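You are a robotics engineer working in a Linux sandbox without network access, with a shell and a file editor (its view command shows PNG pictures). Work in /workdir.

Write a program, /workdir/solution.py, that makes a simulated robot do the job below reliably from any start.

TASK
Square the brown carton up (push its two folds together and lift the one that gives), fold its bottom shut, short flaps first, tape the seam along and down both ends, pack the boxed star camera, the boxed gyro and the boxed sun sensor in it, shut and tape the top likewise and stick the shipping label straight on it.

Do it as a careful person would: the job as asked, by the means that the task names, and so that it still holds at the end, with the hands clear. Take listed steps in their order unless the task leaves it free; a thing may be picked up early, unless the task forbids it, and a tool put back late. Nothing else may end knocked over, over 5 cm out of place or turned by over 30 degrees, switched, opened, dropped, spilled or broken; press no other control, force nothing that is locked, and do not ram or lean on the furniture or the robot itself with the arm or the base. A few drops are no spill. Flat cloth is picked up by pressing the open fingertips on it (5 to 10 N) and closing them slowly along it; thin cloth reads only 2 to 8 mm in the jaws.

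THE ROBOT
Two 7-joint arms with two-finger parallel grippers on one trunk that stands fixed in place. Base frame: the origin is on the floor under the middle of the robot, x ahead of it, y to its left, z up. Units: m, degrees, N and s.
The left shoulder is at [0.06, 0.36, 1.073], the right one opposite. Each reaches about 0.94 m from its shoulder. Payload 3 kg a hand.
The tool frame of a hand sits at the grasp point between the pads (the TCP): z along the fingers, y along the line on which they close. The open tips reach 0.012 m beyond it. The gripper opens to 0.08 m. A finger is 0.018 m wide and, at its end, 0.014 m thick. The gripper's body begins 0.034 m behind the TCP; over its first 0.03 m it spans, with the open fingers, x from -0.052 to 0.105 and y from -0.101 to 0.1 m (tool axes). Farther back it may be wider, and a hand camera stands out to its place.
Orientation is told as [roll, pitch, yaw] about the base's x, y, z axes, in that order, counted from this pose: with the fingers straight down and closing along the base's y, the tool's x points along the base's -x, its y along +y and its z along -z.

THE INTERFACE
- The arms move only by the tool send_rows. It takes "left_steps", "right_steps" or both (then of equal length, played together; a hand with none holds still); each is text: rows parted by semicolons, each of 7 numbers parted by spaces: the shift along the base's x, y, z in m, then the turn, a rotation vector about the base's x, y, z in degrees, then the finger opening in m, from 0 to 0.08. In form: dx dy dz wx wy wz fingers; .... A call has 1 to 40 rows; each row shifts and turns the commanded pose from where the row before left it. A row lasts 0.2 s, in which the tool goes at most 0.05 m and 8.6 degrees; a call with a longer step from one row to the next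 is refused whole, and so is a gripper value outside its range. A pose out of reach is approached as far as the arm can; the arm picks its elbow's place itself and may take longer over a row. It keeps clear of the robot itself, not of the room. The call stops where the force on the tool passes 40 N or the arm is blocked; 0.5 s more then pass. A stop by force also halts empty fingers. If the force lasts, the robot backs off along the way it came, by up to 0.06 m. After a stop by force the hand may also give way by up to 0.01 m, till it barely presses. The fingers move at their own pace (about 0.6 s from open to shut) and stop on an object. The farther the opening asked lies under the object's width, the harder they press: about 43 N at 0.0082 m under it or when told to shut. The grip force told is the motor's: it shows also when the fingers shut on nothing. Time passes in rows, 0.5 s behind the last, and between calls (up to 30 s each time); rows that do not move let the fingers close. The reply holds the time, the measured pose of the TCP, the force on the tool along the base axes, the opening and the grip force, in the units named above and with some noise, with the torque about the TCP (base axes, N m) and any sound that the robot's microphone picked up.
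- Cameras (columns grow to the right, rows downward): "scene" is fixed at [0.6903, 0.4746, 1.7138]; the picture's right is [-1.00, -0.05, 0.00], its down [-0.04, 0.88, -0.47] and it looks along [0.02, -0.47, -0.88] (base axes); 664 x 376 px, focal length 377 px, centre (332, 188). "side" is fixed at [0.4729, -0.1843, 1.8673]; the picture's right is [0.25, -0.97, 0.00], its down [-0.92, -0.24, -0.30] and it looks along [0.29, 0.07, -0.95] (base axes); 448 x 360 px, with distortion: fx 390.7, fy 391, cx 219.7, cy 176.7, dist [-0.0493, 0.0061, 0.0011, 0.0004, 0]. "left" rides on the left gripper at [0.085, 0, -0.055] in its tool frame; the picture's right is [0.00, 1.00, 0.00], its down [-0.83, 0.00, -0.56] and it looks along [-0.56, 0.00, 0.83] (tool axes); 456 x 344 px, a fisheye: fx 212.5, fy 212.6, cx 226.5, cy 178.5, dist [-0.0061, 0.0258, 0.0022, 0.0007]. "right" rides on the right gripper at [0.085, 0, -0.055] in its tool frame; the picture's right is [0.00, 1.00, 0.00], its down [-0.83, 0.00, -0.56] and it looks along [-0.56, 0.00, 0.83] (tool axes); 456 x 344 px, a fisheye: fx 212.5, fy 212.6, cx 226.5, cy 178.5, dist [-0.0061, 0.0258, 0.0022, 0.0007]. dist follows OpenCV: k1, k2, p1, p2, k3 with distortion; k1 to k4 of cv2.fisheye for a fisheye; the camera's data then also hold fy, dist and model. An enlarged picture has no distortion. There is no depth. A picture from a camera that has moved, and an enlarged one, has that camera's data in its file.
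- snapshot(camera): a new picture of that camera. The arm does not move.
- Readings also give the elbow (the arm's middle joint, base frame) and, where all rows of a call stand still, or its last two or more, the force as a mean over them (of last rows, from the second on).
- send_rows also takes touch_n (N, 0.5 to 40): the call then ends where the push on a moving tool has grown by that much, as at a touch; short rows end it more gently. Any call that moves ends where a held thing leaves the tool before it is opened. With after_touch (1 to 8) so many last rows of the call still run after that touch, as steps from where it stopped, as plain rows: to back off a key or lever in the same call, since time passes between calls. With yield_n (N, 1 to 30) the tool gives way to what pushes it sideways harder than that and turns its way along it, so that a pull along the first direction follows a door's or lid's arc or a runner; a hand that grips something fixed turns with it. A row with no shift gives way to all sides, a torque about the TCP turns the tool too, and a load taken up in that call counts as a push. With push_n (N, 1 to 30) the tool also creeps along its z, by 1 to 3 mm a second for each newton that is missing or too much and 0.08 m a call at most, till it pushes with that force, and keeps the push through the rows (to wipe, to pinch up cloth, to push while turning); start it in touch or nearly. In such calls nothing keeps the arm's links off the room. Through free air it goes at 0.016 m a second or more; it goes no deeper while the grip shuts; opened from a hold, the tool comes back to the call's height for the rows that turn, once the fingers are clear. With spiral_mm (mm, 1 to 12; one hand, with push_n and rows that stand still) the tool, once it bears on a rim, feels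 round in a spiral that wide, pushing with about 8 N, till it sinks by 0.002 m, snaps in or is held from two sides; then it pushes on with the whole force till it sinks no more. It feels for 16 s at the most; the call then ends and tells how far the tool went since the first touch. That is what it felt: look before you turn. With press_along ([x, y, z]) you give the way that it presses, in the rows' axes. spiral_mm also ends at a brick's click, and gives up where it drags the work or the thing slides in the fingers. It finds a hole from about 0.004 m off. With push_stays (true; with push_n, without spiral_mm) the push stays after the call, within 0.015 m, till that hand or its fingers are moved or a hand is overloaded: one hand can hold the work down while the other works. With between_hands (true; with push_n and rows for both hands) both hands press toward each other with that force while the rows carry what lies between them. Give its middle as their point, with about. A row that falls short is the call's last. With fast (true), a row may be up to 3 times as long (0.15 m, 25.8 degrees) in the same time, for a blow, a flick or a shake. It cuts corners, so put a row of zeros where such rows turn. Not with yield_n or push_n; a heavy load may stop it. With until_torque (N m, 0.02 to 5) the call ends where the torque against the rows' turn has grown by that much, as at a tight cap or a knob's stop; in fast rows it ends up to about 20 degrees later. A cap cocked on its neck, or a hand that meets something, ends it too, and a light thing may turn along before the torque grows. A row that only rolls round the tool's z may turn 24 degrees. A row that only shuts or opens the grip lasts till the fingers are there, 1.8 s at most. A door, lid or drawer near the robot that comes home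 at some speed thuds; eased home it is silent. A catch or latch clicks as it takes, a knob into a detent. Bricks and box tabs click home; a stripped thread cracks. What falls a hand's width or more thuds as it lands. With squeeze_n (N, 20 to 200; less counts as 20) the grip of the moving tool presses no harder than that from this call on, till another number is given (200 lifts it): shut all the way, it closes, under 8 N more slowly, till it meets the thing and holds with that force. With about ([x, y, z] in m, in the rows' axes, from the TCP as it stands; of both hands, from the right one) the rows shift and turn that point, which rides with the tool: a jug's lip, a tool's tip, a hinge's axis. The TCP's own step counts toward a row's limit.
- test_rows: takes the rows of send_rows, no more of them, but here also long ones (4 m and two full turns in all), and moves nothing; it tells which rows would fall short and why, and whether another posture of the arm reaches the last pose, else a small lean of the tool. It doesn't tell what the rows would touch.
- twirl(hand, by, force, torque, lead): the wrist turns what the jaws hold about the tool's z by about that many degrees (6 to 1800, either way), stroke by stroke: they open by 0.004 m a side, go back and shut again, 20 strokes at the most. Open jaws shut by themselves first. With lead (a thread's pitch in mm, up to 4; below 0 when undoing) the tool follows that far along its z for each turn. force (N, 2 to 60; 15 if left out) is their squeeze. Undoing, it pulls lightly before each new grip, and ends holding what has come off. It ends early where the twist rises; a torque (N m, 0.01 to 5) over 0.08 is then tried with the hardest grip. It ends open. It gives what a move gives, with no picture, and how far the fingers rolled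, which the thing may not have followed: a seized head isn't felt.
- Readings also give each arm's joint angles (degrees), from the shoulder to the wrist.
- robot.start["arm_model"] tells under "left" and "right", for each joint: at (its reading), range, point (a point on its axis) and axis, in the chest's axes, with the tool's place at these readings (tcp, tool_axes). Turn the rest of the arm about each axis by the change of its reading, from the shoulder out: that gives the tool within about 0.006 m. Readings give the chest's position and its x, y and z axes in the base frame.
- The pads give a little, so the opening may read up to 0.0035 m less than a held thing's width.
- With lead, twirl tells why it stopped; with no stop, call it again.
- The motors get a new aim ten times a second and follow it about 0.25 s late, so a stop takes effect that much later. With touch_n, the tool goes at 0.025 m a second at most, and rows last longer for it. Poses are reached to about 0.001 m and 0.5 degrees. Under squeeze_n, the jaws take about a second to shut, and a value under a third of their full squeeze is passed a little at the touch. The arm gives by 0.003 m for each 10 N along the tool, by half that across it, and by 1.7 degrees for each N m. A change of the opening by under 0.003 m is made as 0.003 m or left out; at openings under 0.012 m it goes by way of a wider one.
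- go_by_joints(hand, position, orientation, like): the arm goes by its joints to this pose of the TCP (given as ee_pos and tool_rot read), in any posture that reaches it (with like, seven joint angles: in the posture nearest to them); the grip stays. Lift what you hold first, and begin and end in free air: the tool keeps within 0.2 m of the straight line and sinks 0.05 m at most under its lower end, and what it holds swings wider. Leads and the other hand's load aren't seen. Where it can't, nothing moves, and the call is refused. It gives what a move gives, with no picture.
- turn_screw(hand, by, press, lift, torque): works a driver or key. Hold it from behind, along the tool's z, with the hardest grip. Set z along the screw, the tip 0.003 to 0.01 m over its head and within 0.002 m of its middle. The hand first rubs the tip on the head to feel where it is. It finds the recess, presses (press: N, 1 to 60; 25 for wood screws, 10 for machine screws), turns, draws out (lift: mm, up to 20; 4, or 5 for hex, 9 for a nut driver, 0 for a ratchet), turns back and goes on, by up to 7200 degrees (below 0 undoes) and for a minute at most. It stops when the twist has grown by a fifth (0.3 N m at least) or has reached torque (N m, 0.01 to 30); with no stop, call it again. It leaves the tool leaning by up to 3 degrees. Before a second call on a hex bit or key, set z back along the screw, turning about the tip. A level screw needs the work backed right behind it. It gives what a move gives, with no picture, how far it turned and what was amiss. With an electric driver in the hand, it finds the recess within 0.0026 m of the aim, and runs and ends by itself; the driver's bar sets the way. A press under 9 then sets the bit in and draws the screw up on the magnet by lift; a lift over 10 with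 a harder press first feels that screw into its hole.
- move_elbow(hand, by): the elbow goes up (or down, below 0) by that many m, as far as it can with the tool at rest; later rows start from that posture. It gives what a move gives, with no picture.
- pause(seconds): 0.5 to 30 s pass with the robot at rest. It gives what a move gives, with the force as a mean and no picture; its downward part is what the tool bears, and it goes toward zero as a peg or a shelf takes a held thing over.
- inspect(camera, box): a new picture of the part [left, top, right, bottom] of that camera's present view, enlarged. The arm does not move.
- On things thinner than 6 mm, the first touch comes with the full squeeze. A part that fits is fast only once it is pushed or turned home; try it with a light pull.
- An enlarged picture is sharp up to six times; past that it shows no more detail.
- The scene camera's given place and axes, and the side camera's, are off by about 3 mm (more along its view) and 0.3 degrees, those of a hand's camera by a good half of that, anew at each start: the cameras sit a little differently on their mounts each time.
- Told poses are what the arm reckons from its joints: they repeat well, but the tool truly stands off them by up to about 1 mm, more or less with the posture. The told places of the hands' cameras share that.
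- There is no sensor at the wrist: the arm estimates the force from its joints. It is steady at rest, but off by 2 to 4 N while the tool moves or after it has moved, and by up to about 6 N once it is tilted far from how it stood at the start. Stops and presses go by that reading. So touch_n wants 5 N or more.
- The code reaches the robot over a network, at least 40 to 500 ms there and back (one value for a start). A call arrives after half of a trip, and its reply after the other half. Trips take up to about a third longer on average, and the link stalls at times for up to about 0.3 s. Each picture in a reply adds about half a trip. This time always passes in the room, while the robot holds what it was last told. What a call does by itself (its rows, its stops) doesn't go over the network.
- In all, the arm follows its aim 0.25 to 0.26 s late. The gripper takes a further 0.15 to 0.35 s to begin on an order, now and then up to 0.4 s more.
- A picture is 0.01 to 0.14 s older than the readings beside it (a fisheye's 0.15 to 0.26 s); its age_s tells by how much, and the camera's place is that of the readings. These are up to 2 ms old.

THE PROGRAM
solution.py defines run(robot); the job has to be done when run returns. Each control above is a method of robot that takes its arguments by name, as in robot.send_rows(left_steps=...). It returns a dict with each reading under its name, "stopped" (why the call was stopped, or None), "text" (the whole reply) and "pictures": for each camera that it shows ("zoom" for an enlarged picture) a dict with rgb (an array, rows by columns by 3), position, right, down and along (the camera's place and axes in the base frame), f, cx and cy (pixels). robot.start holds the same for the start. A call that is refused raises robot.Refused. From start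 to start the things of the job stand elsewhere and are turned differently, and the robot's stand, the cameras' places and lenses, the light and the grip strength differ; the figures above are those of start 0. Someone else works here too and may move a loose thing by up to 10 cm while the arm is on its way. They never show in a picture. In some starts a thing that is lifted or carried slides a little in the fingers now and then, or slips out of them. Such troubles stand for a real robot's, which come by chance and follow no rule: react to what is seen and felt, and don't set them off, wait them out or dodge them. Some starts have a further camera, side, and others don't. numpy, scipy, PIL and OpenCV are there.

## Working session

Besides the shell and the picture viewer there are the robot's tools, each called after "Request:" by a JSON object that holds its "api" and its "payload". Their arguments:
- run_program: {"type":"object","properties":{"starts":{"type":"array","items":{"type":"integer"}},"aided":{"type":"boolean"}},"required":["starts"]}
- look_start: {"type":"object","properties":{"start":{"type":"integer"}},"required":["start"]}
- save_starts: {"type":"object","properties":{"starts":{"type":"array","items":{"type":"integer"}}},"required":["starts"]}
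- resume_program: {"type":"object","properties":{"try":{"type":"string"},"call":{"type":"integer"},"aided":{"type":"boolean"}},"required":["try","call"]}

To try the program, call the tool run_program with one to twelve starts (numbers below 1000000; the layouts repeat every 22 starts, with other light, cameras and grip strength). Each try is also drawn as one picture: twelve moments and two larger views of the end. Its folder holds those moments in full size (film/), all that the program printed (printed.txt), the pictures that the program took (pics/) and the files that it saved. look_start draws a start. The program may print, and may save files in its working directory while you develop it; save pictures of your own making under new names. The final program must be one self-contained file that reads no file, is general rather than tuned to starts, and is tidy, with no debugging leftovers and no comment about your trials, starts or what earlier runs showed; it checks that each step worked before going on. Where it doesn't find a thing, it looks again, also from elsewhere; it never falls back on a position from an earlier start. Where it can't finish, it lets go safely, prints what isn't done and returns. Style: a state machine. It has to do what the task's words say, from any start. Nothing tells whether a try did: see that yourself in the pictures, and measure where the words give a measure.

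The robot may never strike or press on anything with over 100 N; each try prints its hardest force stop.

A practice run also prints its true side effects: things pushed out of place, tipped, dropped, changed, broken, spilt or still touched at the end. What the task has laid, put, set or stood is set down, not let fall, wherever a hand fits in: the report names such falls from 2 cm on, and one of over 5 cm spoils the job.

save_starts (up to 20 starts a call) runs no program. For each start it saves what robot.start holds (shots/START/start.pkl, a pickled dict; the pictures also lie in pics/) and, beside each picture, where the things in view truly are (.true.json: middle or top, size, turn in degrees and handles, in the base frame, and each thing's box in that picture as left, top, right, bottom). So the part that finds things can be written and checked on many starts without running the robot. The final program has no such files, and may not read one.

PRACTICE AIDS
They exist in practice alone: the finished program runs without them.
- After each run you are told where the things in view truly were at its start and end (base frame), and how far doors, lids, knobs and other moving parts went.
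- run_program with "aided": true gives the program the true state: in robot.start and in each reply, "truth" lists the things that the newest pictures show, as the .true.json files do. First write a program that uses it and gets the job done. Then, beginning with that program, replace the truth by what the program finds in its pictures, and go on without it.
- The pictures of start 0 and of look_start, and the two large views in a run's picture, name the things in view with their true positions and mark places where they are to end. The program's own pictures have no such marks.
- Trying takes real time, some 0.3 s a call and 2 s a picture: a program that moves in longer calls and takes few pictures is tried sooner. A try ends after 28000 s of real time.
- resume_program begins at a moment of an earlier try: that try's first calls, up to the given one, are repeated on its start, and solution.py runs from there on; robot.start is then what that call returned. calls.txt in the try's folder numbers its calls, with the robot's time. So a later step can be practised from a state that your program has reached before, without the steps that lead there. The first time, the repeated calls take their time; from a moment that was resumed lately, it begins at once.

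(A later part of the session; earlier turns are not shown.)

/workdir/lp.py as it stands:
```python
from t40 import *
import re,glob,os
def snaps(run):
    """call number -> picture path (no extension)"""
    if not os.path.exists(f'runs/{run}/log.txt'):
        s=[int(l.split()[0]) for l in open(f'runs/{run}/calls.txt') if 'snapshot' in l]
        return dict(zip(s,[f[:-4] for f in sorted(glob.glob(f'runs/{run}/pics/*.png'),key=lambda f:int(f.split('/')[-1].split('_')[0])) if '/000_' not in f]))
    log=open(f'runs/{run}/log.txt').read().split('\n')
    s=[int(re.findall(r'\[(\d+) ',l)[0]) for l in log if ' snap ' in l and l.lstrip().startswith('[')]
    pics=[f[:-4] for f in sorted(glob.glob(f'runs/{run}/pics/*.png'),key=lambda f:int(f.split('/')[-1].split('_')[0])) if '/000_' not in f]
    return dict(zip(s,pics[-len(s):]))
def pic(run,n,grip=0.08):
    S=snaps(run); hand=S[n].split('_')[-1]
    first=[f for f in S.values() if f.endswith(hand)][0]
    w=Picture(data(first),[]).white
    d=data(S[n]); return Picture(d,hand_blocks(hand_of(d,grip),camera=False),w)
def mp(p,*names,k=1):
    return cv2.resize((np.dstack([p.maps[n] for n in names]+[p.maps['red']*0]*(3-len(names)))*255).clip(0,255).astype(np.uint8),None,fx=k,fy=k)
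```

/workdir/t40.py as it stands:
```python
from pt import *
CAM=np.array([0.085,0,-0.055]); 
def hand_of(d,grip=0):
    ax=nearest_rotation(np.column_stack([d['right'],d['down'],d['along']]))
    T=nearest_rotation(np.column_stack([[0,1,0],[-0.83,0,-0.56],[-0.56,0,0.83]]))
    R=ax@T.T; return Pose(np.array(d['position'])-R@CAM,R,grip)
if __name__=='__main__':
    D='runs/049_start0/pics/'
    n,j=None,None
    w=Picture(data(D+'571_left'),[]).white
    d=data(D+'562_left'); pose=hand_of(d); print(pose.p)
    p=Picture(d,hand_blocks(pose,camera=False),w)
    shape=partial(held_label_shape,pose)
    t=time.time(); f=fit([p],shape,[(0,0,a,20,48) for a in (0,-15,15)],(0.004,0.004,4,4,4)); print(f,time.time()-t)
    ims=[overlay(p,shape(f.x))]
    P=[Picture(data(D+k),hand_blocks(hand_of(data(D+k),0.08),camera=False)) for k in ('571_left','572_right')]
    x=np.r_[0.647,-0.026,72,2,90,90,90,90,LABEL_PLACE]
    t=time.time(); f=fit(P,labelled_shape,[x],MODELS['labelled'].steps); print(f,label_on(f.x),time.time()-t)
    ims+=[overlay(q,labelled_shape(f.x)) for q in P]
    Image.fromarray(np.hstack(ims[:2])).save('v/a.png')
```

View /workdir/v/a.png

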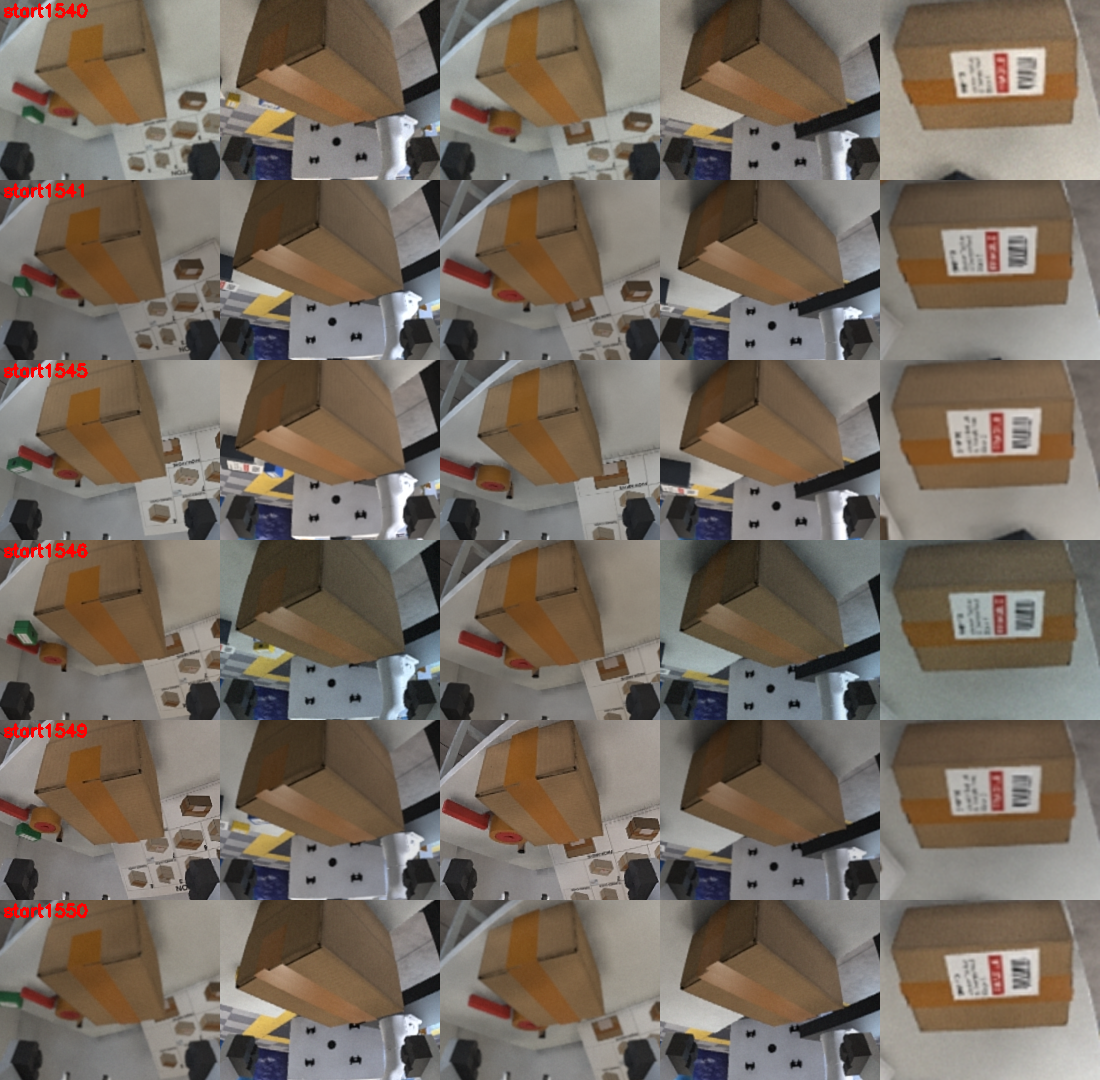

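View /workdir/v/b.png

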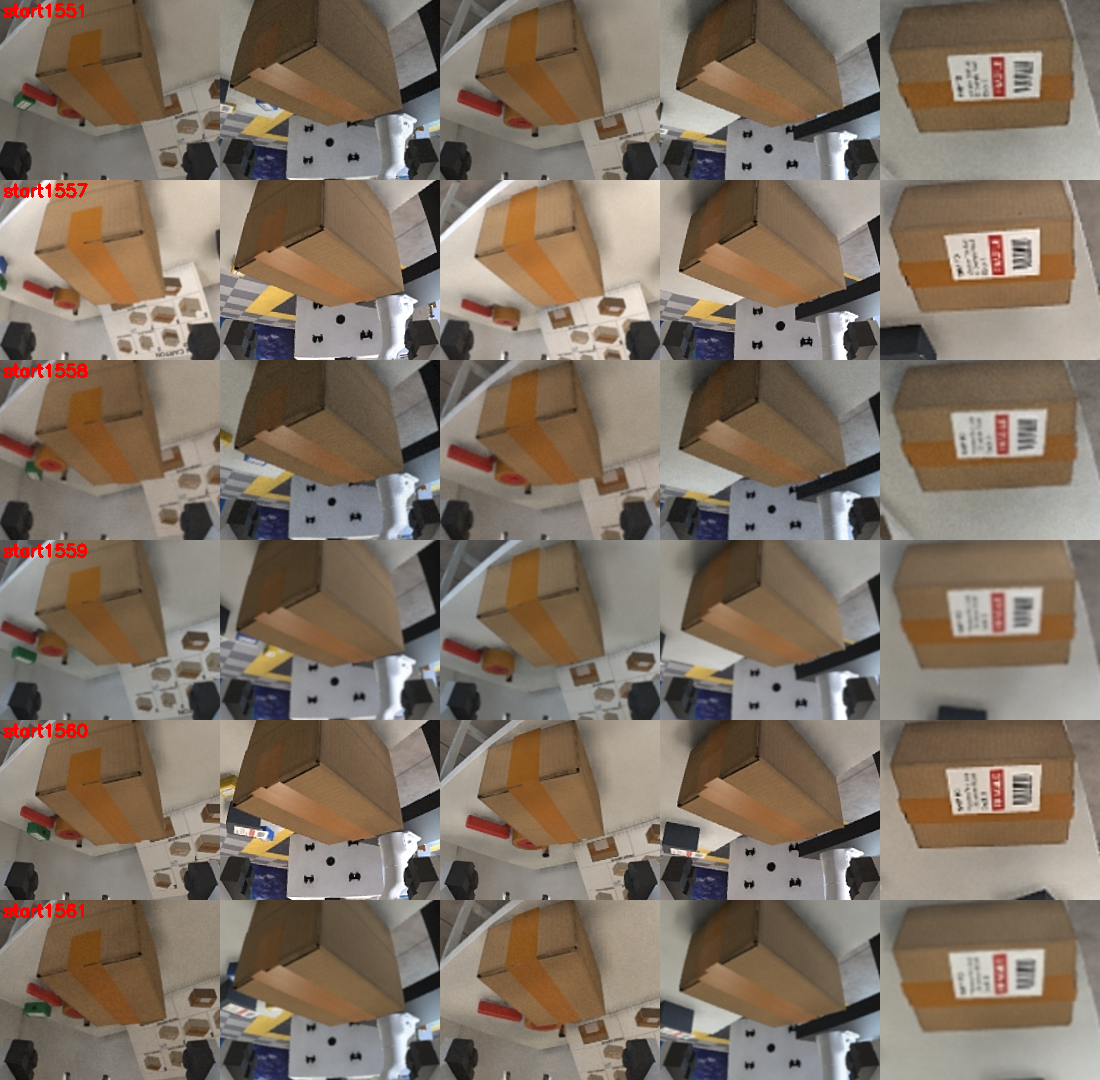

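```bash
cd /workdir; grep -n -i "stop\|40 N" runs/088_start1549/calls.txt | cut -c1-160 | head; sed -n 45,75p runs/088_start1549/calls.txt | cut -c1-110; python3 - <<'E'
from lp import *
run='088_start1557'; S=snaps(run)
ims=[cv2.imread(S[k]+'.png') for k in (369,370,426)]
cv2.imwrite('v/a.png',np.hstack(ims))
E
```

```text
45 70.8 s snapshot
46 72.1 s send_rows
47 74.4 s send_rows
48 76.2 s send_rows
49 76.2 s snapshot
50 77.3 s send_rows
51 79.4 s send_rows
52 79.5 s snapshot
53 80.9 s send_rows
54 83.5 s send_rows
55 85.3 s send_rows
56 86.4 s send_rows
57 90.0 s send_rows
58 90.1 s snapshot
59 90.2 s snapshot
60 91.9 s send_rows
61 93.4 s send_rows
62 97.4 s send_rows
63 99.0 s pause
64 100.8 s send_rows
65 102.5 s send_rows
66 104.1 s send_rows
67 107.0 s send_rows
68 110.2 s send_rows
69 110.3 s snapshot
70 110.4 s snapshot
71 114.1 s send_rows
72 114.1 s snapshot
73 114.2 s snapshot
74 117.2 s send_rows
75 117.3 s snapshot
```

View /workdir/v/a.png

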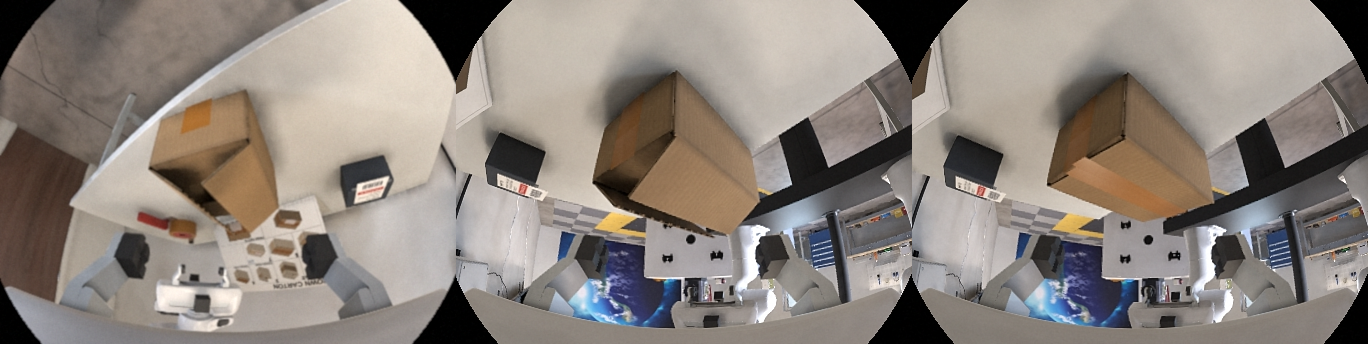

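Request:
{"api": "run_program", "payload": {"starts": [1762,1763,1764,1767,1768,1769,1772,1773,1774,1775,1776,1777]}}

```text
start 1762: the program ran to its end; ended at 678 s after 361 calls; force stops 0; side effects: none; picture: runs/089_start1762/film.png
truly, at the start (base frame, m): brown carton middle [0.687, 0.111, 0.742], turned -78.0 degrees; boxed star camera middle [0.775, -0.424, 0.761], turned 36.0 degrees; brown carton inside top [0.643, 0.101, 0.818], turned -78.0 degrees; boxed gyro middle [0.666, 0.379, 0.76], turned -25.0 degrees; boxed sun sensor middle [0.777, 0.29, 0.756], turned 9.0 degrees; shipping label middle [0.899, 0.391, 0.815], turned -64.0 degrees; brown carton back bottom flap middle [0.631, -0.055, 0.751], turned to 0.0 degrees (shut 90.0, open 0.0); brown carton back wall middle [0.718, -0.036, 0.751], turned to 178.0 degrees (shut 90.0, open 0.0); red tape gun middle [0.764, -0.261, 0.769], turned 8.0 degrees; brown carton back top flap middle [0.804, -0.018, 0.751], turned to 0.0 degrees (shut 90.0, open 0.0); brown carton front bottom flap middle [0.6, 0.092, 0.742], turned to 0.0 degrees (shut 90.0, open 0.0); brown carton left bottom flap middle [0.596, 0.127, 0.748], turned to 0.0 degrees (shut 90.0, open 0.0); brown carton left wall middle [0.679, 0.145, 0.748], turned to 2.0 degrees (shut 90.0, open 0.0); brown carton front top flap middle [0.773, 0.129, 0.742], turned to 0.0 degrees (shut 90.0, open 0.0); brown carton left top flap middle [0.762, 0.162, 0.748], turned to 0.0 degrees (shut 90.0, open 0.0)
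truly, at the end (base frame, m): brown carton middle [0.628, -0.102, 0.792], turned 161.0 degrees; boxed star camera middle [0.653, -0.011, 0.804], turned 71.0 degrees; brown carton inside top [0.653, -0.03, 0.748], turned 161.0 degrees; boxed gyro middle [0.66, 0.007, 0.763], turned 71.0 degrees; boxed sun sensor middle [0.639, -0.058, 0.761], turned 161.0 degrees; shipping label middle [0.631, -0.052, 0.845], turned -109.0 degrees; red tape gun middle [0.764, -0.258, 0.769], turned 8.0 degrees; brown carton front top flap middle [0.64, -0.066, 0.843], turned to 90.3 degrees (shut 90.0, open 0.0)
truly, parts that move: brown carton back bottom flap turns from 90 (shut) to 0 (open) degrees: 0 at the start, 0 to 90.3 on the way, 90 at the end; brown carton back wall turns from 90 (shut) to 0 (open) degrees: 178 at the start, 46.5 to 178 on the way, 92.6 at the end; brown carton back top flap turns from 90 (shut) to 0 (open) degrees: 0 at the start, -64.1 to 90.4 on the way, 90.2 at the end; brown carton front bottom flap turns from 90 (shut) to 0 (open) degrees: 0 at the start, -2 to 90.3 on the way, 90 at the end; brown carton left bottom flap turns from 90 (shut) to 0 (open) degrees: 0 at the start, 0 to 158.2 on the way, 89.7 at the end; brown carton left wall turns from 90 (shut) to 0 (open) degrees: 2 at the start, 2 to 133.5 on the way, 87.4 at the end; brown carton front top flap turns from 90 (shut) to 0 (open) degrees: 0 at the start, -61.7 to 90.4 on the way, 90.3 at the end; brown carton left top flap turns from 90 (shut) to 0 (open) degrees: 0 at the start, 0 to 157.2 on the way, 91.8 at the end
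pack: the fingers have met something on their way to the gyro

start 1763: the program ran to its end; ended at 710 s after 346 calls; force stops 0; side effects: none; picture: runs/089_start1763/film.png
truly, at the start (base frame, m): brown carton middle [0.697, 0.068, 0.742], turned -74.0 degrees; boxed star camera middle [0.727, -0.418, 0.761], turned -125.0 degrees; brown carton inside top [0.654, 0.056, 0.818], turned -74.0 degrees; boxed gyro middle [0.66, 0.368, 0.76], turned -123.0 degrees; boxed sun sensor middle [0.829, 0.245, 0.756], turned -161.0 degrees; shipping label middle [0.862, 0.44, 0.815], turned -75.0 degrees; brown carton back bottom flap middle [0.653, -0.101, 0.751], turned to 0.0 degrees (shut 90.0, open 0.0); brown carton front bottom flap middle [0.612, 0.043, 0.742], turned to 0.0 degrees (shut 90.0, open 0.0); brown carton left bottom flap middle [0.606, 0.078, 0.748], turned to 0.0 degrees (shut 90.0, open 0.0); brown carton back wall middle [0.738, -0.076, 0.751], turned to 178.0 degrees (shut 90.0, open 0.0); brown carton left wall middle [0.687, 0.102, 0.748], turned to 2.0 degrees (shut 90.0, open 0.0); brown carton back top flap middle [0.824, -0.052, 0.751], turned to 0.0 degrees (shut 90.0, open 0.0); red tape gun middle [0.807, -0.225, 0.769], turned 2.0 degrees; brown carton front top flap middle [0.783, 0.092, 0.742], turned to 0.0 degrees (shut 90.0, open 0.0); brown carton left top flap middle [0.769, 0.125, 0.748], turned to 0.0 degrees (shut 90.0, open 0.0)
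truly, at the end (base frame, m): brown carton middle [0.632, -0.075, 0.792], turned 163.0 degrees; boxed star camera middle [0.653, 0.018, 0.804], turned -107.0 degrees; brown carton inside top [0.654, -0.002, 0.748], turned 163.0 degrees; boxed gyro middle [0.658, 0.036, 0.763], turned -107.0 degrees; boxed sun sensor middle [0.639, -0.036, 0.761], turned 163.0 degrees; shipping label middle [0.632, -0.024, 0.845], turned -108.0 degrees
truly, parts that move: brown carton back bottom flap turns from 90 (shut) to 0 (open) degrees: 0 at the start, 0 to 90.3 on the way, 90 at the end; brown carton front bottom flap turns from 90 (shut) to 0 (open) degrees: 0 at the start, -2 to 90.3 on the way, 90 at the end; brown carton left bottom flap turns from 90 (shut) to 0 (open) degrees: 0 at the start, 0 to 162.8 on the way, 91.8 at the end; brown carton back wall turns from 90 (shut) to 0 (open) degrees: 178 at the start, 47.3 to 178 on the way, 92.6 at the end; brown carton left wall turns from 90 (shut) to 0 (open) degrees: 2 at the start, 2 to 132.7 on the way, 87.4 at the end; brown carton back top flap turns from 90 (shut) to 0 (open) degrees: 0 at the start, -63.6 to 90.3 on the way, 90.2 at the end; brown carton front top flap turns from 90 (shut) to 0 (open) degrees: 0 at the start, -62.4 to 90.3 on the way, 90.3 at the end; brown carton left top flap turns from 90 (shut) to 0 (open) degrees: 0 at the start, 0 to 157 on the way, 91.8 at the end

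start 1764: the program ran to its end; ended at 716 s after 365 calls; force stops 0; side effects: none; picture: runs/089_start1764/film.png
truly, at the start (base frame, m): brown carton middle [0.689, 0.081, 0.742], turned -82.0 degrees; boxed star camera middle [0.615, -0.478, 0.761], turned 3.0 degrees; brown carton inside top [0.645, 0.075, 0.818], turned -82.0 degrees; boxed gyro middle [0.706, 0.288, 0.76], turned 153.0 degrees; boxed sun sensor middle [0.817, 0.308, 0.756], turned -20.0 degrees; shipping label middle [0.689, 0.419, 0.815], turned -85.0 degrees; label feeder middle [0.715, 0.422, 0.777], turned -85.0 degrees; brown carton left bottom flap middle [0.6, 0.103, 0.748], turned to 0.0 degrees (shut 90.0, open 0.0); brown carton left wall middle [0.684, 0.116, 0.748], turned to 2.0 degrees (shut 90.0, open 0.0); brown carton back bottom flap middle [0.623, -0.08, 0.751], turned to 0.0 degrees (shut 90.0, open 0.0); brown carton back wall middle [0.711, -0.067, 0.751], turned to 178.0 degrees (shut 90.0, open 0.0); brown carton front bottom flap middle [0.601, 0.068, 0.742], turned to 0.0 degrees (shut 90.0, open 0.0); brown carton left top flap middle [0.768, 0.128, 0.748], turned to 0.0 degrees (shut 90.0, open 0.0); brown carton back top flap middle [0.799, -0.054, 0.751], turned to 0.0 degrees (shut 90.0, open 0.0); red tape gun middle [0.71, -0.309, 0.769], turned 8.0 degrees; brown carton front top flap middle [0.777, 0.094, 0.742], turned to 0.0 degrees (shut 90.0, open 0.0)
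truly, at the end (base frame, m): brown carton middle [0.624, -0.102, 0.792], turned 160.0 degrees; boxed star camera middle [0.652, -0.009, 0.804], turned 69.0 degrees; brown carton inside top [0.65, -0.03, 0.748], turned 160.0 degrees; boxed gyro middle [0.658, 0.007, 0.763], turned -110.0 degrees; boxed sun sensor middle [0.636, -0.059, 0.761], turned 159.0 degrees; shipping label middle [0.625, -0.051, 0.845], turned -110.0 degrees; label feeder middle [0.715, 0.422, 0.777], turned -85.0 degrees; red tape gun middle [0.712, -0.308, 0.769], turned 8.0 degrees; brown carton front top flap middle [0.637, -0.066, 0.843], turned to 90.3 degrees (shut 90.0, open 0.0)
truly, parts that move: brown carton left bottom flap turns from 90 (shut) to 0 (open) degrees: 0 at the start, 0 to 160.8 on the way, 90.7 at the end; brown carton left wall turns from 90 (shut) to 0 (open) degrees: 2 at the start, 2 to 133.2 on the way, 87.4 at the end; brown carton back bottom flap turns from 90 (shut) to 0 (open) degrees: 0 at the start, 0 to 90.3 on the way, 90 at the end; brown carton back wall turns from 90 (shut) to 0 (open) degrees: 178 at the start, 46.8 to 178 on the way, 92.6 at the end; brown carton front bottom flap turns from 90 (shut) to 0 (open) degrees: 0 at the start, -3.3 to 90.3 on the way, 90 at the end; brown carton left top flap turns from 90 (shut) to 0 (open) degrees: 0 at the start, 0 to 155.6 on the way, 91 at the end; brown carton back top flap turns from 90 (shut) to 0 (open) degrees: 0 at the start, -63.4 to 90.4 on the way, 90.2 at the end; brown carton front top flap turns from 90 (shut) to 0 (open) degrees: 0 at the start, -64.2 to 90.3 on the way, 90.3 at the end
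pack: the fingers missed the star camera

start 1767: the program ran to its end; ended at 679 s after 354 calls; force stops 0; side effects: none; picture: runs/089_start1767/film.png
truly, at the start (base frame, m): brown carton middle [0.712, 0.075, 0.742], turned -110.0 degrees; boxed star camera middle [0.712, -0.475, 0.761], turned -122.0 degrees; brown carton inside top [0.67, 0.09, 0.818], turned -110.0 degrees; boxed gyro middle [0.719, 0.429, 0.76], turned -85.0 degrees; boxed sun sensor middle [0.717, 0.262, 0.756], turned 105.0 degrees; shipping label middle [0.846, 0.463, 0.815], turned -110.0 degrees; brown carton back bottom flap middle [0.577, -0.036, 0.751], turned to 0.0 degrees (shut 90.0, open 0.0); brown carton back wall middle [0.661, -0.066, 0.751], turned to 178.0 degrees (shut 90.0, open 0.0); brown carton back top flap middle [0.744, -0.096, 0.751], turned to 0.0 degrees (shut 90.0, open 0.0); brown carton left bottom flap middle [0.644, 0.137, 0.748], turned to 0.0 degrees (shut 90.0, open 0.0); brown carton front bottom flap middle [0.629, 0.105, 0.742], turned to 0.0 degrees (shut 90.0, open 0.0); red tape gun middle [0.8, -0.242, 0.769], turned 27.0 degrees; brown carton left wall middle [0.724, 0.108, 0.748], turned to 2.0 degrees (shut 90.0, open 0.0); brown carton front top flap middle [0.796, 0.045, 0.742], turned to 0.0 degrees (shut 90.0, open 0.0); brown carton left top flap middle [0.804, 0.079, 0.748], turned to 0.0 degrees (shut 90.0, open 0.0)
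truly, at the end (base frame, m): brown carton middle [0.633, -0.105, 0.792], turned 164.0 degrees; boxed star camera middle [0.657, -0.012, 0.804], turned -105.0 degrees; brown carton inside top [0.654, -0.032, 0.748], turned 164.0 degrees; boxed gyro middle [0.66, 0.006, 0.763], turned 75.0 degrees; boxed sun sensor middle [0.642, -0.062, 0.761], turned 164.0 degrees; shipping label middle [0.641, -0.056, 0.845], turned -109.0 degrees; brown carton front top flap middle [0.644, -0.069, 0.843], turned to 90.3 degrees (shut 90.0, open 0.0)
truly, parts that move: brown carton back bottom flap turns from 90 (shut) to 0 (open) degrees: 0 at the start, 0 to 90.3 on the way, 90 at the end; brown carton back wall turns from 90 (shut) to 0 (open) degrees: 178 at the start, 47 to 178 on the way, 92.6 at the end; brown carton back top flap turns from 90 (shut) to 0 (open) degrees: 0 at the start, -63.5 to 90.4 on the way, 90.2 at the end; brown carton left bottom flap turns from 90 (shut) to 0 (open) degrees: 0 at the start, 0 to 159.2 on the way, 89.8 at the end; brown carton front bottom flap turns from 90 (shut) to 0 (open) degrees: 0 at the start, -2.2 to 90.4 on the way, 90 at the end; brown carton left wall turns from 90 (shut) to 0 (open) degrees: 2 at the start, 2 to 133 on the way, 87.4 at the end; brown carton front top flap turns from 90 (shut) to 0 (open) degrees: 0 at the start, -63.9 to 90.3 on the way, 90.3 at the end; brown carton left top flap turns from 90 (shut) to 0 (open) degrees: 0 at the start, 0 to 154.7 on the way, 90.4 at the end
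make_room: the fingers missed the gyro

start 1768: the program ran to its end; ended at 687 s after 349 calls; force stops 0; side effects: none; picture: runs/089_start1768/film.png
truly, at the start (base frame, m): boxed star camera middle [0.809, -0.468, 0.761], turned 83.0 degrees; brown carton inside top [0.656, 0.094, 0.818], turned -96.0 degrees; boxed gyro middle [0.648, 0.376, 0.76], turned 156.0 degrees; boxed sun sensor middle [0.815, 0.308, 0.756], turned 49.0 degrees; shipping label middle [0.85, 0.455, 0.815], turned -112.0 degrees; brown carton back bottom flap middle [0.597, -0.05, 0.751], turned to 0.0 degrees (shut 90.0, open 0.0); brown carton back wall middle [0.685, -0.059, 0.751], turned to 178.0 degrees (shut 90.0, open 0.0); brown carton front bottom flap middle [0.612, 0.099, 0.742], turned to 0.0 degrees (shut 90.0, open 0.0); brown carton left bottom flap middle [0.62, 0.133, 0.748], turned to 0.0 degrees (shut 90.0, open 0.0); brown carton back top flap middle [0.774, -0.069, 0.751], turned to 0.0 degrees (shut 90.0, open 0.0); red tape gun middle [0.742, -0.25, 0.769], turned 16.0 degrees; brown carton left wall middle [0.704, 0.125, 0.748], turned to 2.0 degrees (shut 90.0, open 0.0); brown carton front top flap middle [0.789, 0.08, 0.742], turned to 0.0 degrees (shut 90.0, open 0.0); brown carton left top flap middle [0.789, 0.116, 0.748], turned to 0.0 degrees (shut 90.0, open 0.0)
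truly, at the end (base frame, m): brown carton middle [0.626, -0.104, 0.792], turned 162.0 degrees; boxed star camera middle [0.654, -0.009, 0.804], turned 71.0 degrees; brown carton inside top [0.65, -0.031, 0.748], turned 162.0 degrees; boxed gyro middle [0.659, 0.005, 0.763], turned -108.0 degrees; boxed sun sensor middle [0.637, -0.062, 0.761], turned -18.0 degrees; shipping label middle [0.626, -0.054, 0.845], turned -109.0 degrees; red tape gun middle [0.74, -0.248, 0.769], turned 17.0 degrees; brown carton front top flap middle [0.638, -0.068, 0.843], turned to 90.3 degrees (shut 90.0, open 0.0)
truly, parts that move: brown carton back bottom flap turns from 90 (shut) to 0 (open) degrees: 0 at the start, 0 to 90.3 on the way, 90 at the end; brown carton back wall turns from 90 (shut) to 0 (open) degrees: 178 at the start, 46.5 to 178 on the way, 92.6 at the end; brown carton front bottom flap turns from 90 (shut) to 0 (open) degrees: 0 at the start, -2.3 to 90.4 on the way, 90 at the end; brown carton left bottom flap turns from 90 (shut) to 0 (open) degrees: 0 at the start, 0 to 158.2 on the way, 89.7 at the end; brown carton back top flap turns from 90 (shut) to 0 (open) degrees: 0 at the start, -63.4 to 90.4 on the way, 90.2 at the end; brown carton left wall turns from 90 (shut) to 0 (open) degrees: 2 at the start, 2 to 133.5 on the way, 87.4 at the end; brown carton front top flap turns from 90 (shut) to 0 (open) degrees: 0 at the start, -63.3 to 90.3 on the way, 90.3 at the end; brown carton left top flap turns from 90 (shut) to 0 (open) degrees: 0 at the start, 0 to 155.7 on the way, 90.9 at the end

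start 1769: the program ran to its end; ended at 810 s after 372 calls; force stops 0; side effects: none; picture: runs/089_start1769/film.png
truly, at the start (base frame, m): brown carton middle [0.721, 0.109, 0.742], turned -91.0 degrees; boxed star camera middle [0.763, -0.388, 0.761], turned 18.0 degrees; brown carton inside top [0.676, 0.11, 0.818], turned -91.0 degrees; boxed gyro middle [0.68, 0.309, 0.76], turned 67.0 degrees; boxed sun sensor middle [0.891, 0.26, 0.756], turned -160.0 degrees; shipping label middle [0.816, 0.442, 0.815], turned -85.0 degrees; red tape gun middle [0.701, -0.213, 0.769], turned 0.0 degrees; brown carton back bottom flap middle [0.628, -0.038, 0.751], turned to 0.0 degrees (shut 90.0, open 0.0); brown carton back wall middle [0.717, -0.04, 0.751], turned to 178.0 degrees (shut 90.0, open 0.0); brown carton left bottom flap middle [0.637, 0.147, 0.748], turned to 0.0 degrees (shut 90.0, open 0.0); brown carton back top flap middle [0.806, -0.043, 0.751], turned to 0.0 degrees (shut 90.0, open 0.0); brown carton front bottom flap middle [0.632, 0.112, 0.742], turned to 0.0 degrees (shut 90.0, open 0.0); brown carton left wall middle [0.722, 0.144, 0.748], turned to 2.0 degrees (shut 90.0, open 0.0)
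truly, at the end (base frame, m): brown carton middle [0.631, -0.063, 0.792], turned 162.0 degrees; boxed star camera middle [0.658, 0.032, 0.804], turned 72.0 degrees; brown carton inside top [0.654, 0.01, 0.748], turned 162.0 degrees; boxed gyro middle [0.662, 0.047, 0.763], turned -108.0 degrees; boxed sun sensor middle [0.642, -0.019, 0.761], turned 162.0 degrees; shipping label middle [0.632, -0.013, 0.845], turned -108.0 degrees; red tape gun middle [0.699, -0.212, 0.769], turned 0.0 degrees; label feeder middle [0.842, 0.444, 0.777], turned -85.0 degrees
truly, parts that move: brown carton back bottom flap turns from 90 (shut) to 0 (open) degrees: 0 at the start, 0 to 90.3 on the way, 90 at the end; brown carton back wall turns from 90 (shut) to 0 (open) degrees: 178 at the start, 46.3 to 178 on the way, 92.6 at the end; brown carton left bottom flap turns from 90 (shut) to 0 (open) degrees: 0 at the start, 0 to 155.3 on the way, 89.7 at the end; brown carton back top flap turns from 90 (shut) to 0 (open) degrees: 0 at the start, -62.6 to 90.3 on the way, 90.2 at the end; brown carton front bottom flap turns from 90 (shut) to 0 (open) degrees: 0 at the start, -2.9 to 90.3 on the way, 90 at the end; brown carton left wall turns from 90 (shut) to 0 (open) degrees: 2 at the start, 2 to 133.7 on the way, 87.4 at the end; brown carton left top flap turns from 90 (shut) to 0 (open) degrees: 0 at the start, 0 to 156.6 on the way, 91.7 at the end; brown carton front top flap turns from 90 (shut) to 0 (open) degrees: 0 at the start, -62.5 to 90.3 on the way, 90.2 at the end

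start 1772: the program ran to its end; ended at 753 s after 365 calls; force stops 0; side effects: none; picture: runs/089_start1772/film.png
truly, at the start (base frame, m): brown carton middle [0.704, 0.085, 0.742], turned -99.0 degrees; boxed star camera middle [0.769, -0.459, 0.761], turned -98.0 degrees; brown carton inside top [0.66, 0.093, 0.818], turned -99.0 degrees; boxed gyro middle [0.706, 0.288, 0.76], turned -85.0 degrees; boxed sun sensor middle [0.875, 0.275, 0.756], turned -145.0 degrees; shipping label middle [0.873, 0.45, 0.815], turned -68.0 degrees; brown carton right bottom flap middle [0.589, -0.083, 0.744], turned to -0.0 degrees (shut 90.0, open 0.0); brown carton back bottom flap middle [0.591, -0.048, 0.751], turned to 0.0 degrees (shut 90.0, open 0.0); brown carton back wall middle [0.679, -0.062, 0.751], turned to 178.0 degrees (shut 90.0, open 0.0); brown carton left bottom flap middle [0.626, 0.134, 0.748], turned to 0.0 degrees (shut 90.0, open 0.0); brown carton front bottom flap middle [0.616, 0.1, 0.742], turned to 0.0 degrees (shut 90.0, open 0.0); brown carton back top flap middle [0.767, -0.077, 0.751], turned to 0.0 degrees (shut 90.0, open 0.0); red tape gun middle [0.73, -0.256, 0.769], turned 5.0 degrees; brown carton left wall middle [0.709, 0.12, 0.748], turned to 2.0 degrees (shut 90.0, open 0.0); brown carton front top flap middle [0.791, 0.071, 0.742], turned to 0.0 degrees (shut 90.0, open 0.0); brown carton left top flap middle [0.793, 0.106, 0.748], turned to 0.0 degrees (shut 90.0, open 0.0)
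truly, at the end (base frame, m): brown carton middle [0.631, -0.105, 0.792], turned 163.0 degrees; boxed star camera middle [0.657, -0.01, 0.804], turned 72.0 degrees; brown carton inside top [0.654, -0.031, 0.748], turned 163.0 degrees; boxed gyro middle [0.662, 0.005, 0.763], turned 73.0 degrees; boxed sun sensor middle [0.641, -0.064, 0.761], turned 162.0 degrees; shipping label middle [0.63, -0.054, 0.845], turned -109.0 degrees; red tape gun middle [0.729, -0.252, 0.769], turned 6.0 degrees; brown carton front top flap middle [0.643, -0.068, 0.843], turned to 90.2 degrees (shut 90.0, open 0.0)
truly, parts that move: brown carton right bottom flap turns from 90 (shut) to 0 (open) degrees: -0 at the start, -0 to 154 on the way, 89.8 at the end; brown carton back bottom flap turns from 90 (shut) to 0 (open) degrees: 0 at the start, 0 to 90.3 on the way, 90 at the end; brown carton back wall turns from 90 (shut) to 0 (open) degrees: 178 at the start, 46.9 to 178 on the way, 92.6 at the end; brown carton left bottom flap turns from 90 (shut) to 0 (open) degrees: 0 at the start, 0 to 157 on the way, 89.7 at the end; brown carton front bottom flap turns from 90 (shut) to 0 (open) degrees: 0 at the start, -2.1 to 90.3 on the way, 90 at the end; brown carton back top flap turns from 90 (shut) to 0 (open) degrees: 0 at the start, -64.5 to 90.3 on the way, 90.2 at the end; brown carton left wall turns from 90 (shut) to 0 (open) degrees: 2 at the start, 2 to 133.1 on the way, 87.4 at the end; brown carton front top flap turns from 90 (shut) to 0 (open) degrees: 0 at the start, -62.3 to 90.2 on the way, 90.2 at the end

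start 1773: the program ran to its end; ended at 767 s after 410 calls; force stops 0; side effects: none; picture: runs/089_start1773/film.png
truly, at the start (base frame, m): brown carton middle [0.669, 0.133, 0.742], turned -80.0 degrees; boxed star camera middle [0.643, -0.473, 0.761], turned -28.0 degrees; brown carton inside top [0.625, 0.126, 0.818], turned -80.0 degrees; boxed gyro middle [0.867, 0.264, 0.76], turned -47.0 degrees; boxed sun sensor middle [0.618, 0.309, 0.756], turned -154.0 degrees; shipping label middle [0.832, 0.411, 0.815], turned -107.0 degrees; brown carton left bottom flap middle [0.58, 0.154, 0.748], turned to 0.0 degrees (shut 90.0, open 0.0); brown carton left wall middle [0.664, 0.168, 0.748], turned to 2.0 degrees (shut 90.0, open 0.0); brown carton back bottom flap middle [0.607, -0.03, 0.751], turned to 0.0 degrees (shut 90.0, open 0.0); brown carton back wall middle [0.694, -0.015, 0.751], turned to 178.0 degrees (shut 90.0, open 0.0); red tape gun middle [0.781, -0.274, 0.769], turned 12.0 degrees; brown carton left top flap middle [0.747, 0.182, 0.748], turned to 0.0 degrees (shut 90.0, open 0.0); brown carton front bottom flap middle [0.582, 0.118, 0.742], turned to 0.0 degrees (shut 90.0, open 0.0); label feeder middle [0.857, 0.403, 0.777], turned -107.0 degrees; brown carton back top flap middle [0.782, 0.0, 0.751], turned to 0.0 degrees (shut 90.0, open 0.0); brown carton front top flap middle [0.757, 0.148, 0.742], turned to 0.0 degrees (shut 90.0, open 0.0)
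truly, at the end (base frame, m): brown carton middle [0.627, -0.104, 0.792], turned 163.0 degrees; boxed star camera middle [0.654, -0.007, 0.804], turned 73.0 degrees; brown carton inside top [0.65, -0.03, 0.748], turned 163.0 degrees; boxed gyro middle [0.66, 0.006, 0.763], turned -108.0 degrees; boxed sun sensor middle [0.638, -0.058, 0.761], turned -18.0 degrees; shipping label middle [0.626, -0.051, 0.845], turned -109.0 degrees; brown carton front top flap middle [0.638, -0.067, 0.843], turned to 90.3 degrees (shut 90.0, open 0.0); red tape gun middle [0.782, -0.273, 0.769], turned 12.0 degrees; label feeder middle [0.857, 0.404, 0.777], turned -107.0 degrees
truly, parts that move: brown carton left bottom flap turns from 90 (shut) to 0 (open) degrees: 0 at the start, 0 to 161.4 on the way, 90.8 at the end; brown carton left wall turns from 90 (shut) to 0 (open) degrees: 2 at the start, 2 to 134.2 on the way, 87.5 at the end; brown carton back bottom flap turns from 90 (shut) to 0 (open) degrees: 0 at the start, 0 to 90.3 on the way, 90 at the end; brown carton back wall turns from 90 (shut) to 0 (open) degrees: 178 at the start, 45.8 to 178 on the way, 92.6 at the end; brown carton left top flap turns from 90 (shut) to 0 (open) degrees: 0 at the start, 0 to 155.6 on the way, 90.8 at the end; brown carton front bottom flap turns from 90 (shut) to 0 (open) degrees: 0 at the start, -1.3 to 90.3 on the way, 90 at the end; brown carton back top flap turns from 90 (shut) to 0 (open) degrees: 0 at the start, -64.1 to 90.4 on the way, 90.2 at the end; brown carton front top flap turns from 90 (shut) to 0 (open) degrees: 0 at the start, -63.5 to 90.3 on the way, 90.3 at the end
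make_room: the fingers missed the gyro
pack: stopped in row 4 (left hand): the held thing left the tool; the commanded pose is now the measured one

start 1774: the program ran to its end; ended at 1027 s after 508 calls; force stops 0; side effects: none; picture: runs/089_start1774/film.png
truly, at the start (base frame, m): brown carton middle [0.692, -0.012, 0.742], turned -107.0 degrees; boxed star camera middle [0.767, -0.54, 0.761], turned 68.0 degrees; brown carton inside top [0.65, 0.001, 0.818], turned -107.0 degrees; boxed gyro middle [0.658, 0.208, 0.76], turned -180.0 degrees; boxed sun sensor middle [0.859, -0.151, 0.756], turned 174.0 degrees; shipping label middle [0.755, 0.287, 0.815], turned -82.0 degrees; label feeder middle [0.781, 0.291, 0.777], turned -82.0 degrees; brown carton left bottom flap middle [0.622, 0.046, 0.748], turned to 0.0 degrees (shut 90.0, open 0.0); brown carton back bottom flap middle [0.563, -0.13, 0.751], turned to 0.0 degrees (shut 90.0, open 0.0); brown carton back wall middle [0.648, -0.156, 0.751], turned to 178.0 degrees (shut 90.0, open 0.0); brown carton left wall middle [0.703, 0.021, 0.748], turned to 2.0 degrees (shut 90.0, open 0.0); brown carton front bottom flap middle [0.608, 0.014, 0.742], turned to 0.0 degrees (shut 90.0, open 0.0); brown carton back top flap middle [0.733, -0.182, 0.751], turned to 0.0 degrees (shut 90.0, open 0.0); brown carton left top flap middle [0.784, -0.004, 0.748], turned to 0.0 degrees (shut 90.0, open 0.0); brown carton front top flap middle [0.777, -0.039, 0.742], turned to 0.0 degrees (shut 90.0, open 0.0); red tape gun middle [0.755, -0.345, 0.769], turned -10.0 degrees
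truly, at the end (base frame, m): brown carton middle [0.627, -0.103, 0.792], turned 162.0 degrees; boxed star camera middle [0.653, -0.011, 0.804], turned 71.0 degrees; brown carton inside top [0.652, -0.03, 0.748], turned 162.0 degrees; boxed gyro middle [0.659, 0.007, 0.763], turned -108.0 degrees; boxed sun sensor middle [0.639, -0.057, 0.761], turned -18.0 degrees; shipping label middle [0.627, -0.052, 0.845], turned -108.0 degrees; red tape gun middle [0.755, -0.342, 0.769], turned -9.0 degrees; label feeder middle [0.781, 0.291, 0.777], turned -82.0 degrees; brown carton front top flap middle [0.639, -0.067, 0.843], turned to 90.3 degrees (shut 90.0, open 0.0)
truly, parts that move: brown carton left bottom flap turns from 90 (shut) to 0 (open) degrees: 0 at the start, 0 to 158.2 on the way, 89.7 at the end; brown carton back bottom flap turns from 90 (shut) to 0 (open) degrees: 0 at the start, 0 to 90.3 on the way, 90 at the end; brown carton back wall turns from 90 (shut) to 0 (open) degrees: 178 at the start, 46.1 to 178 on the way, 92.5 at the end; brown carton left wall turns from 90 (shut) to 0 (open) degrees: 2 at the start, 2 to 133.9 on the way, 87.5 at the end; brown carton front bottom flap turns from 90 (shut) to 0 (open) degrees: 0 at the start, -2.1 to 90.4 on the way, 90 at the end; brown carton back top flap turns from 90 (shut) to 0 (open) degrees: 0 at the start, -63 to 90.4 on the way, 90.2 at the end; brown carton left top flap turns from 90 (shut) to 0 (open) degrees: 0 at the start, 0 to 155.2 on the way, 90.7 at the end; brown carton front top flap turns from 90 (shut) to 0 (open) degrees: 0 at the start, -63.5 to 90.4 on the way, 90.3 at the end
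tape: stopped in row 9 (right hand): the held thing left the tool; the commanded pose is now the measured one
tape: stopped in row 15 (right hand): the held thing left the tool; the commanded pose is now the measured one
set_right: cannot tell how the tape gun lies

start 1775: the program ran to its end; ended at 841 s after 443 calls; force stops 0; side effects: none; picture: runs/089_start1775/film.png
truly, at the start (base frame, m): brown carton middle [0.73, 0.05, 0.742], turned -108.0 degrees; boxed star camera middle [0.784, -0.506, 0.761], turned 131.0 degrees; brown carton inside top [0.687, 0.063, 0.818], turned -108.0 degrees; boxed gyro middle [0.647, 0.274, 0.76], turned 144.0 degrees; boxed sun sensor middle [0.849, 0.261, 0.756], turned -127.0 degrees; shipping label middle [0.839, 0.415, 0.815], turned -76.0 degrees; brown carton left bottom flap middle [0.66, 0.109, 0.748], turned to 0.0 degrees (shut 90.0, open 0.0); brown carton front bottom flap middle [0.645, 0.077, 0.742], turned to 0.0 degrees (shut 90.0, open 0.0); brown carton back bottom flap middle [0.6, -0.066, 0.751], turned to 0.0 degrees (shut 90.0, open 0.0); brown carton left wall middle [0.741, 0.083, 0.748], turned to 2.0 degrees (shut 90.0, open 0.0); label feeder middle [0.864, 0.422, 0.777], turned -76.0 degrees; brown carton back wall middle [0.685, -0.093, 0.751], turned to 178.0 degrees (shut 90.0, open 0.0); brown carton back top flap middle [0.77, -0.12, 0.751], turned to 0.0 degrees (shut 90.0, open 0.0); brown carton left top flap middle [0.822, 0.058, 0.748], turned to 0.0 degrees (shut 90.0, open 0.0)
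truly, at the end (base frame, m): brown carton middle [0.63, -0.101, 0.792], turned 162.0 degrees; boxed star camera middle [0.655, -0.004, 0.804], turned 72.0 degrees; brown carton inside top [0.654, -0.028, 0.748], turned 162.0 degrees; boxed gyro middle [0.66, 0.009, 0.763], turned -108.0 degrees; boxed sun sensor middle [0.641, -0.054, 0.761], turned -19.0 degrees; shipping label middle [0.631, -0.048, 0.845], turned -109.0 degrees; brown carton front top flap middle [0.642, -0.065, 0.843], turned to 90.3 degrees (shut 90.0, open 0.0)
truly, parts that move: brown carton left bottom flap turns from 90 (shut) to 0 (open) degrees: 0 at the start, 0 to 156.6 on the way, 89.7 at the end; brown carton front bottom flap turns from 90 (shut) to 0 (open) degrees: 0 at the start, -3.1 to 90.3 on the way, 90 at the end; brown carton back bottom flap turns from 90 (shut) to 0 (open) degrees: 0 at the start, 0 to 90.4 on the way, 90 at the end; brown carton left wall turns from 90 (shut) to 0 (open) degrees: 2 at the start, 2 to 133.5 on the way, 87.4 at the end; brown carton back wall turns from 90 (shut) to 0 (open) degrees: 178 at the start, 46.5 to 178 on the way, 92.6 at the end; brown carton back top flap turns from 90 (shut) to 0 (open) degrees: 0 at the start, -63.4 to 90.4 on the way, 90.2 at the end; brown carton left top flap turns from 90 (shut) to 0 (open) degrees: 0 at the start, 0 to 156 on the way, 90.9 at the end; brown carton front top flap turns from 90 (shut) to 0 (open) degrees: 0 at the start, -63.2 to 90.3 on the way, 90.3 at the end
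tape: stopped in row 12 (right hand): the held thing left the tool; the commanded pose is now the measured one

start 1776: the program ran to its end; ended at 809 s after 383 calls; force stops 0; side effects: none; picture: runs/089_start1776/film.png
truly, at the start (base frame, m): brown carton middle [0.724, 0.106, 0.742], turned -98.0 degrees; boxed star camera middle [0.805, -0.44, 0.761], turned -133.0 degrees; brown carton inside top [0.68, 0.112, 0.818], turned -98.0 degrees; boxed gyro middle [0.72, 0.297, 0.76], turned 59.0 degrees; boxed sun sensor middle [0.602, 0.352, 0.756], turned -92.0 degrees; shipping label middle [0.846, 0.437, 0.815], turned -87.0 degrees; brown carton back bottom flap middle [0.615, -0.03, 0.751], turned to 0.0 degrees (shut 90.0, open 0.0); brown carton back wall middle [0.703, -0.043, 0.751], turned to 178.0 degrees (shut 90.0, open 0.0); red tape gun middle [0.754, -0.241, 0.769], turned 10.0 degrees; brown carton left bottom flap middle [0.645, 0.152, 0.748], turned to 0.0 degrees (shut 90.0, open 0.0); brown carton front bottom flap middle [0.636, 0.118, 0.742], turned to 0.0 degrees (shut 90.0, open 0.0); brown carton back top flap middle [0.791, -0.055, 0.751], turned to 0.0 degrees (shut 90.0, open 0.0)
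truly, at the end (base frame, m): brown carton middle [0.628, -0.092, 0.792], turned 161.0 degrees; boxed star camera middle [0.658, 0.001, 0.804], turned -109.0 degrees; brown carton inside top [0.654, -0.019, 0.748], turned 161.0 degrees; boxed gyro middle [0.662, 0.018, 0.763], turned 71.0 degrees; boxed sun sensor middle [0.642, -0.047, 0.761], turned -19.0 degrees; shipping label middle [0.632, -0.042, 0.845], turned -111.0 degrees; red tape gun middle [0.756, -0.241, 0.769], turned 10.0 degrees
truly, parts that move: brown carton back bottom flap turns from 90 (shut) to 0 (open) degrees: 0 at the start, 0 to 90.3 on the way, 90 at the end; brown carton back wall turns from 90 (shut) to 0 (open) degrees: 178 at the start, 47.6 to 178 on the way, 92.6 at the end; brown carton left bottom flap turns from 90 (shut) to 0 (open) degrees: 0 at the start, 0 to 157.1 on the way, 89.7 at the end; brown carton front bottom flap turns from 90 (shut) to 0 (open) degrees: 0 at the start, -1 to 90.4 on the way, 90 at the end; brown carton back top flap turns from 90 (shut) to 0 (open) degrees: 0 at the start, -63 to 90.4 on the way, 90.2 at the end; brown carton left wall turns from 90 (shut) to 0 (open) degrees: 2 at the start, 2 to 132.5 on the way, 87.4 at the end; brown carton left top flap turns from 90 (shut) to 0 (open) degrees: 0 at the start, 0 to 155.5 on the way, 91.1 at the end; brown carton front top flap turns from 90 (shut) to 0 (open) degrees: 0 at the start, -62.4 to 90.3 on the way, 90.3 at the end
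make_room: stopped in row 6 (left hand): the held thing left the tool; the commanded pose is now the measured one

start 1777: the program ran to its end; ended at 787 s after 350 calls; force stops 0; side effects: none; picture: runs/089_start1777/film.png
truly, at the start (base frame, m): boxed star camera middle [0.639, -0.566, 0.761], turned 137.0 degrees; brown carton inside top [0.645, -0.1, 0.818], turned -107.0 degrees; boxed gyro middle [0.923, -0.138, 0.76], turned 120.0 degrees; boxed sun sensor middle [0.75, 0.145, 0.756], turned -110.0 degrees; shipping label middle [0.907, 0.2, 0.815], turned -102.0 degrees; brown carton right bottom flap middle [0.552, -0.265, 0.744], turned to -0.0 degrees (shut 90.0, open 0.0); brown carton back bottom flap middle [0.559, -0.231, 0.751], turned to 0.0 degrees (shut 90.0, open 0.0); brown carton right wall middle [0.633, -0.291, 0.744], turned to 2.0 degrees (shut 90.0, open 0.0); brown carton back wall middle [0.643, -0.257, 0.751], turned to 178.0 degrees (shut 90.0, open 0.0); brown carton left bottom flap middle [0.617, -0.055, 0.748], turned to 0.0 degrees (shut 90.0, open 0.0); brown carton front bottom flap middle [0.603, -0.087, 0.742], turned to 0.0 degrees (shut 90.0, open 0.0); brown carton right top flap middle [0.714, -0.315, 0.744], turned to -0.0 degrees (shut 90.0, open 0.0); brown carton left wall middle [0.698, -0.08, 0.748], turned to 2.0 degrees (shut 90.0, open 0.0); brown carton back top flap middle [0.728, -0.283, 0.751], turned to 0.0 degrees (shut 90.0, open 0.0)
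truly, at the end (base frame, m): brown carton middle [0.627, -0.104, 0.792], turned 162.0 degrees; boxed star camera middle [0.653, -0.014, 0.804], turned -109.0 degrees; brown carton inside top [0.651, -0.032, 0.748], turned 162.0 degrees; boxed gyro middle [0.659, 0.005, 0.763], turned 71.0 degrees; boxed sun sensor middle [0.638, -0.064, 0.761], turned 161.0 degrees; shipping label middle [0.626, -0.053, 0.845], turned -108.0 degrees; brown carton front top flap middle [0.639, -0.068, 0.843], turned to 90.3 degrees (shut 90.0, open 0.0)
truly, parts that move: brown carton right bottom flap turns from 90 (shut) to 0 (open) degrees: -0 at the start, -0 to 159.3 on the way, 89.7 at the end; brown carton back bottom flap turns from 90 (shut) to 0 (open) degrees: 0 at the start, 0 to 90.4 on the way, 90 at the end; brown carton right wall turns from 90 (shut) to 0 (open) degrees: 2 at the start, 2 to 134.3 on the way, 87.4 at the end; brown carton back wall turns from 90 (shut) to 0 (open) degrees: 178 at the start, 45.7 to 178 on the way, 92.6 at the end; brown carton left bottom flap turns from 90 (shut) to 0 (open) degrees: 0 at the start, 0 to 154.2 on the way, 89.7 at the end; brown carton front bottom flap turns from 90 (shut) to 0 (open) degrees: 0 at the start, -1.6 to 90.3 on the way, 90 at the end; brown carton right top flap turns from 90 (shut) to 0 (open) degrees: -0 at the start, -0 to 157.3 on the way, 92.2 at the end; brown carton left wall turns from 90 (shut) to 0 (open) degrees: 2 at the start, 2 to 134.3 on the way, 87.4 at the end
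```

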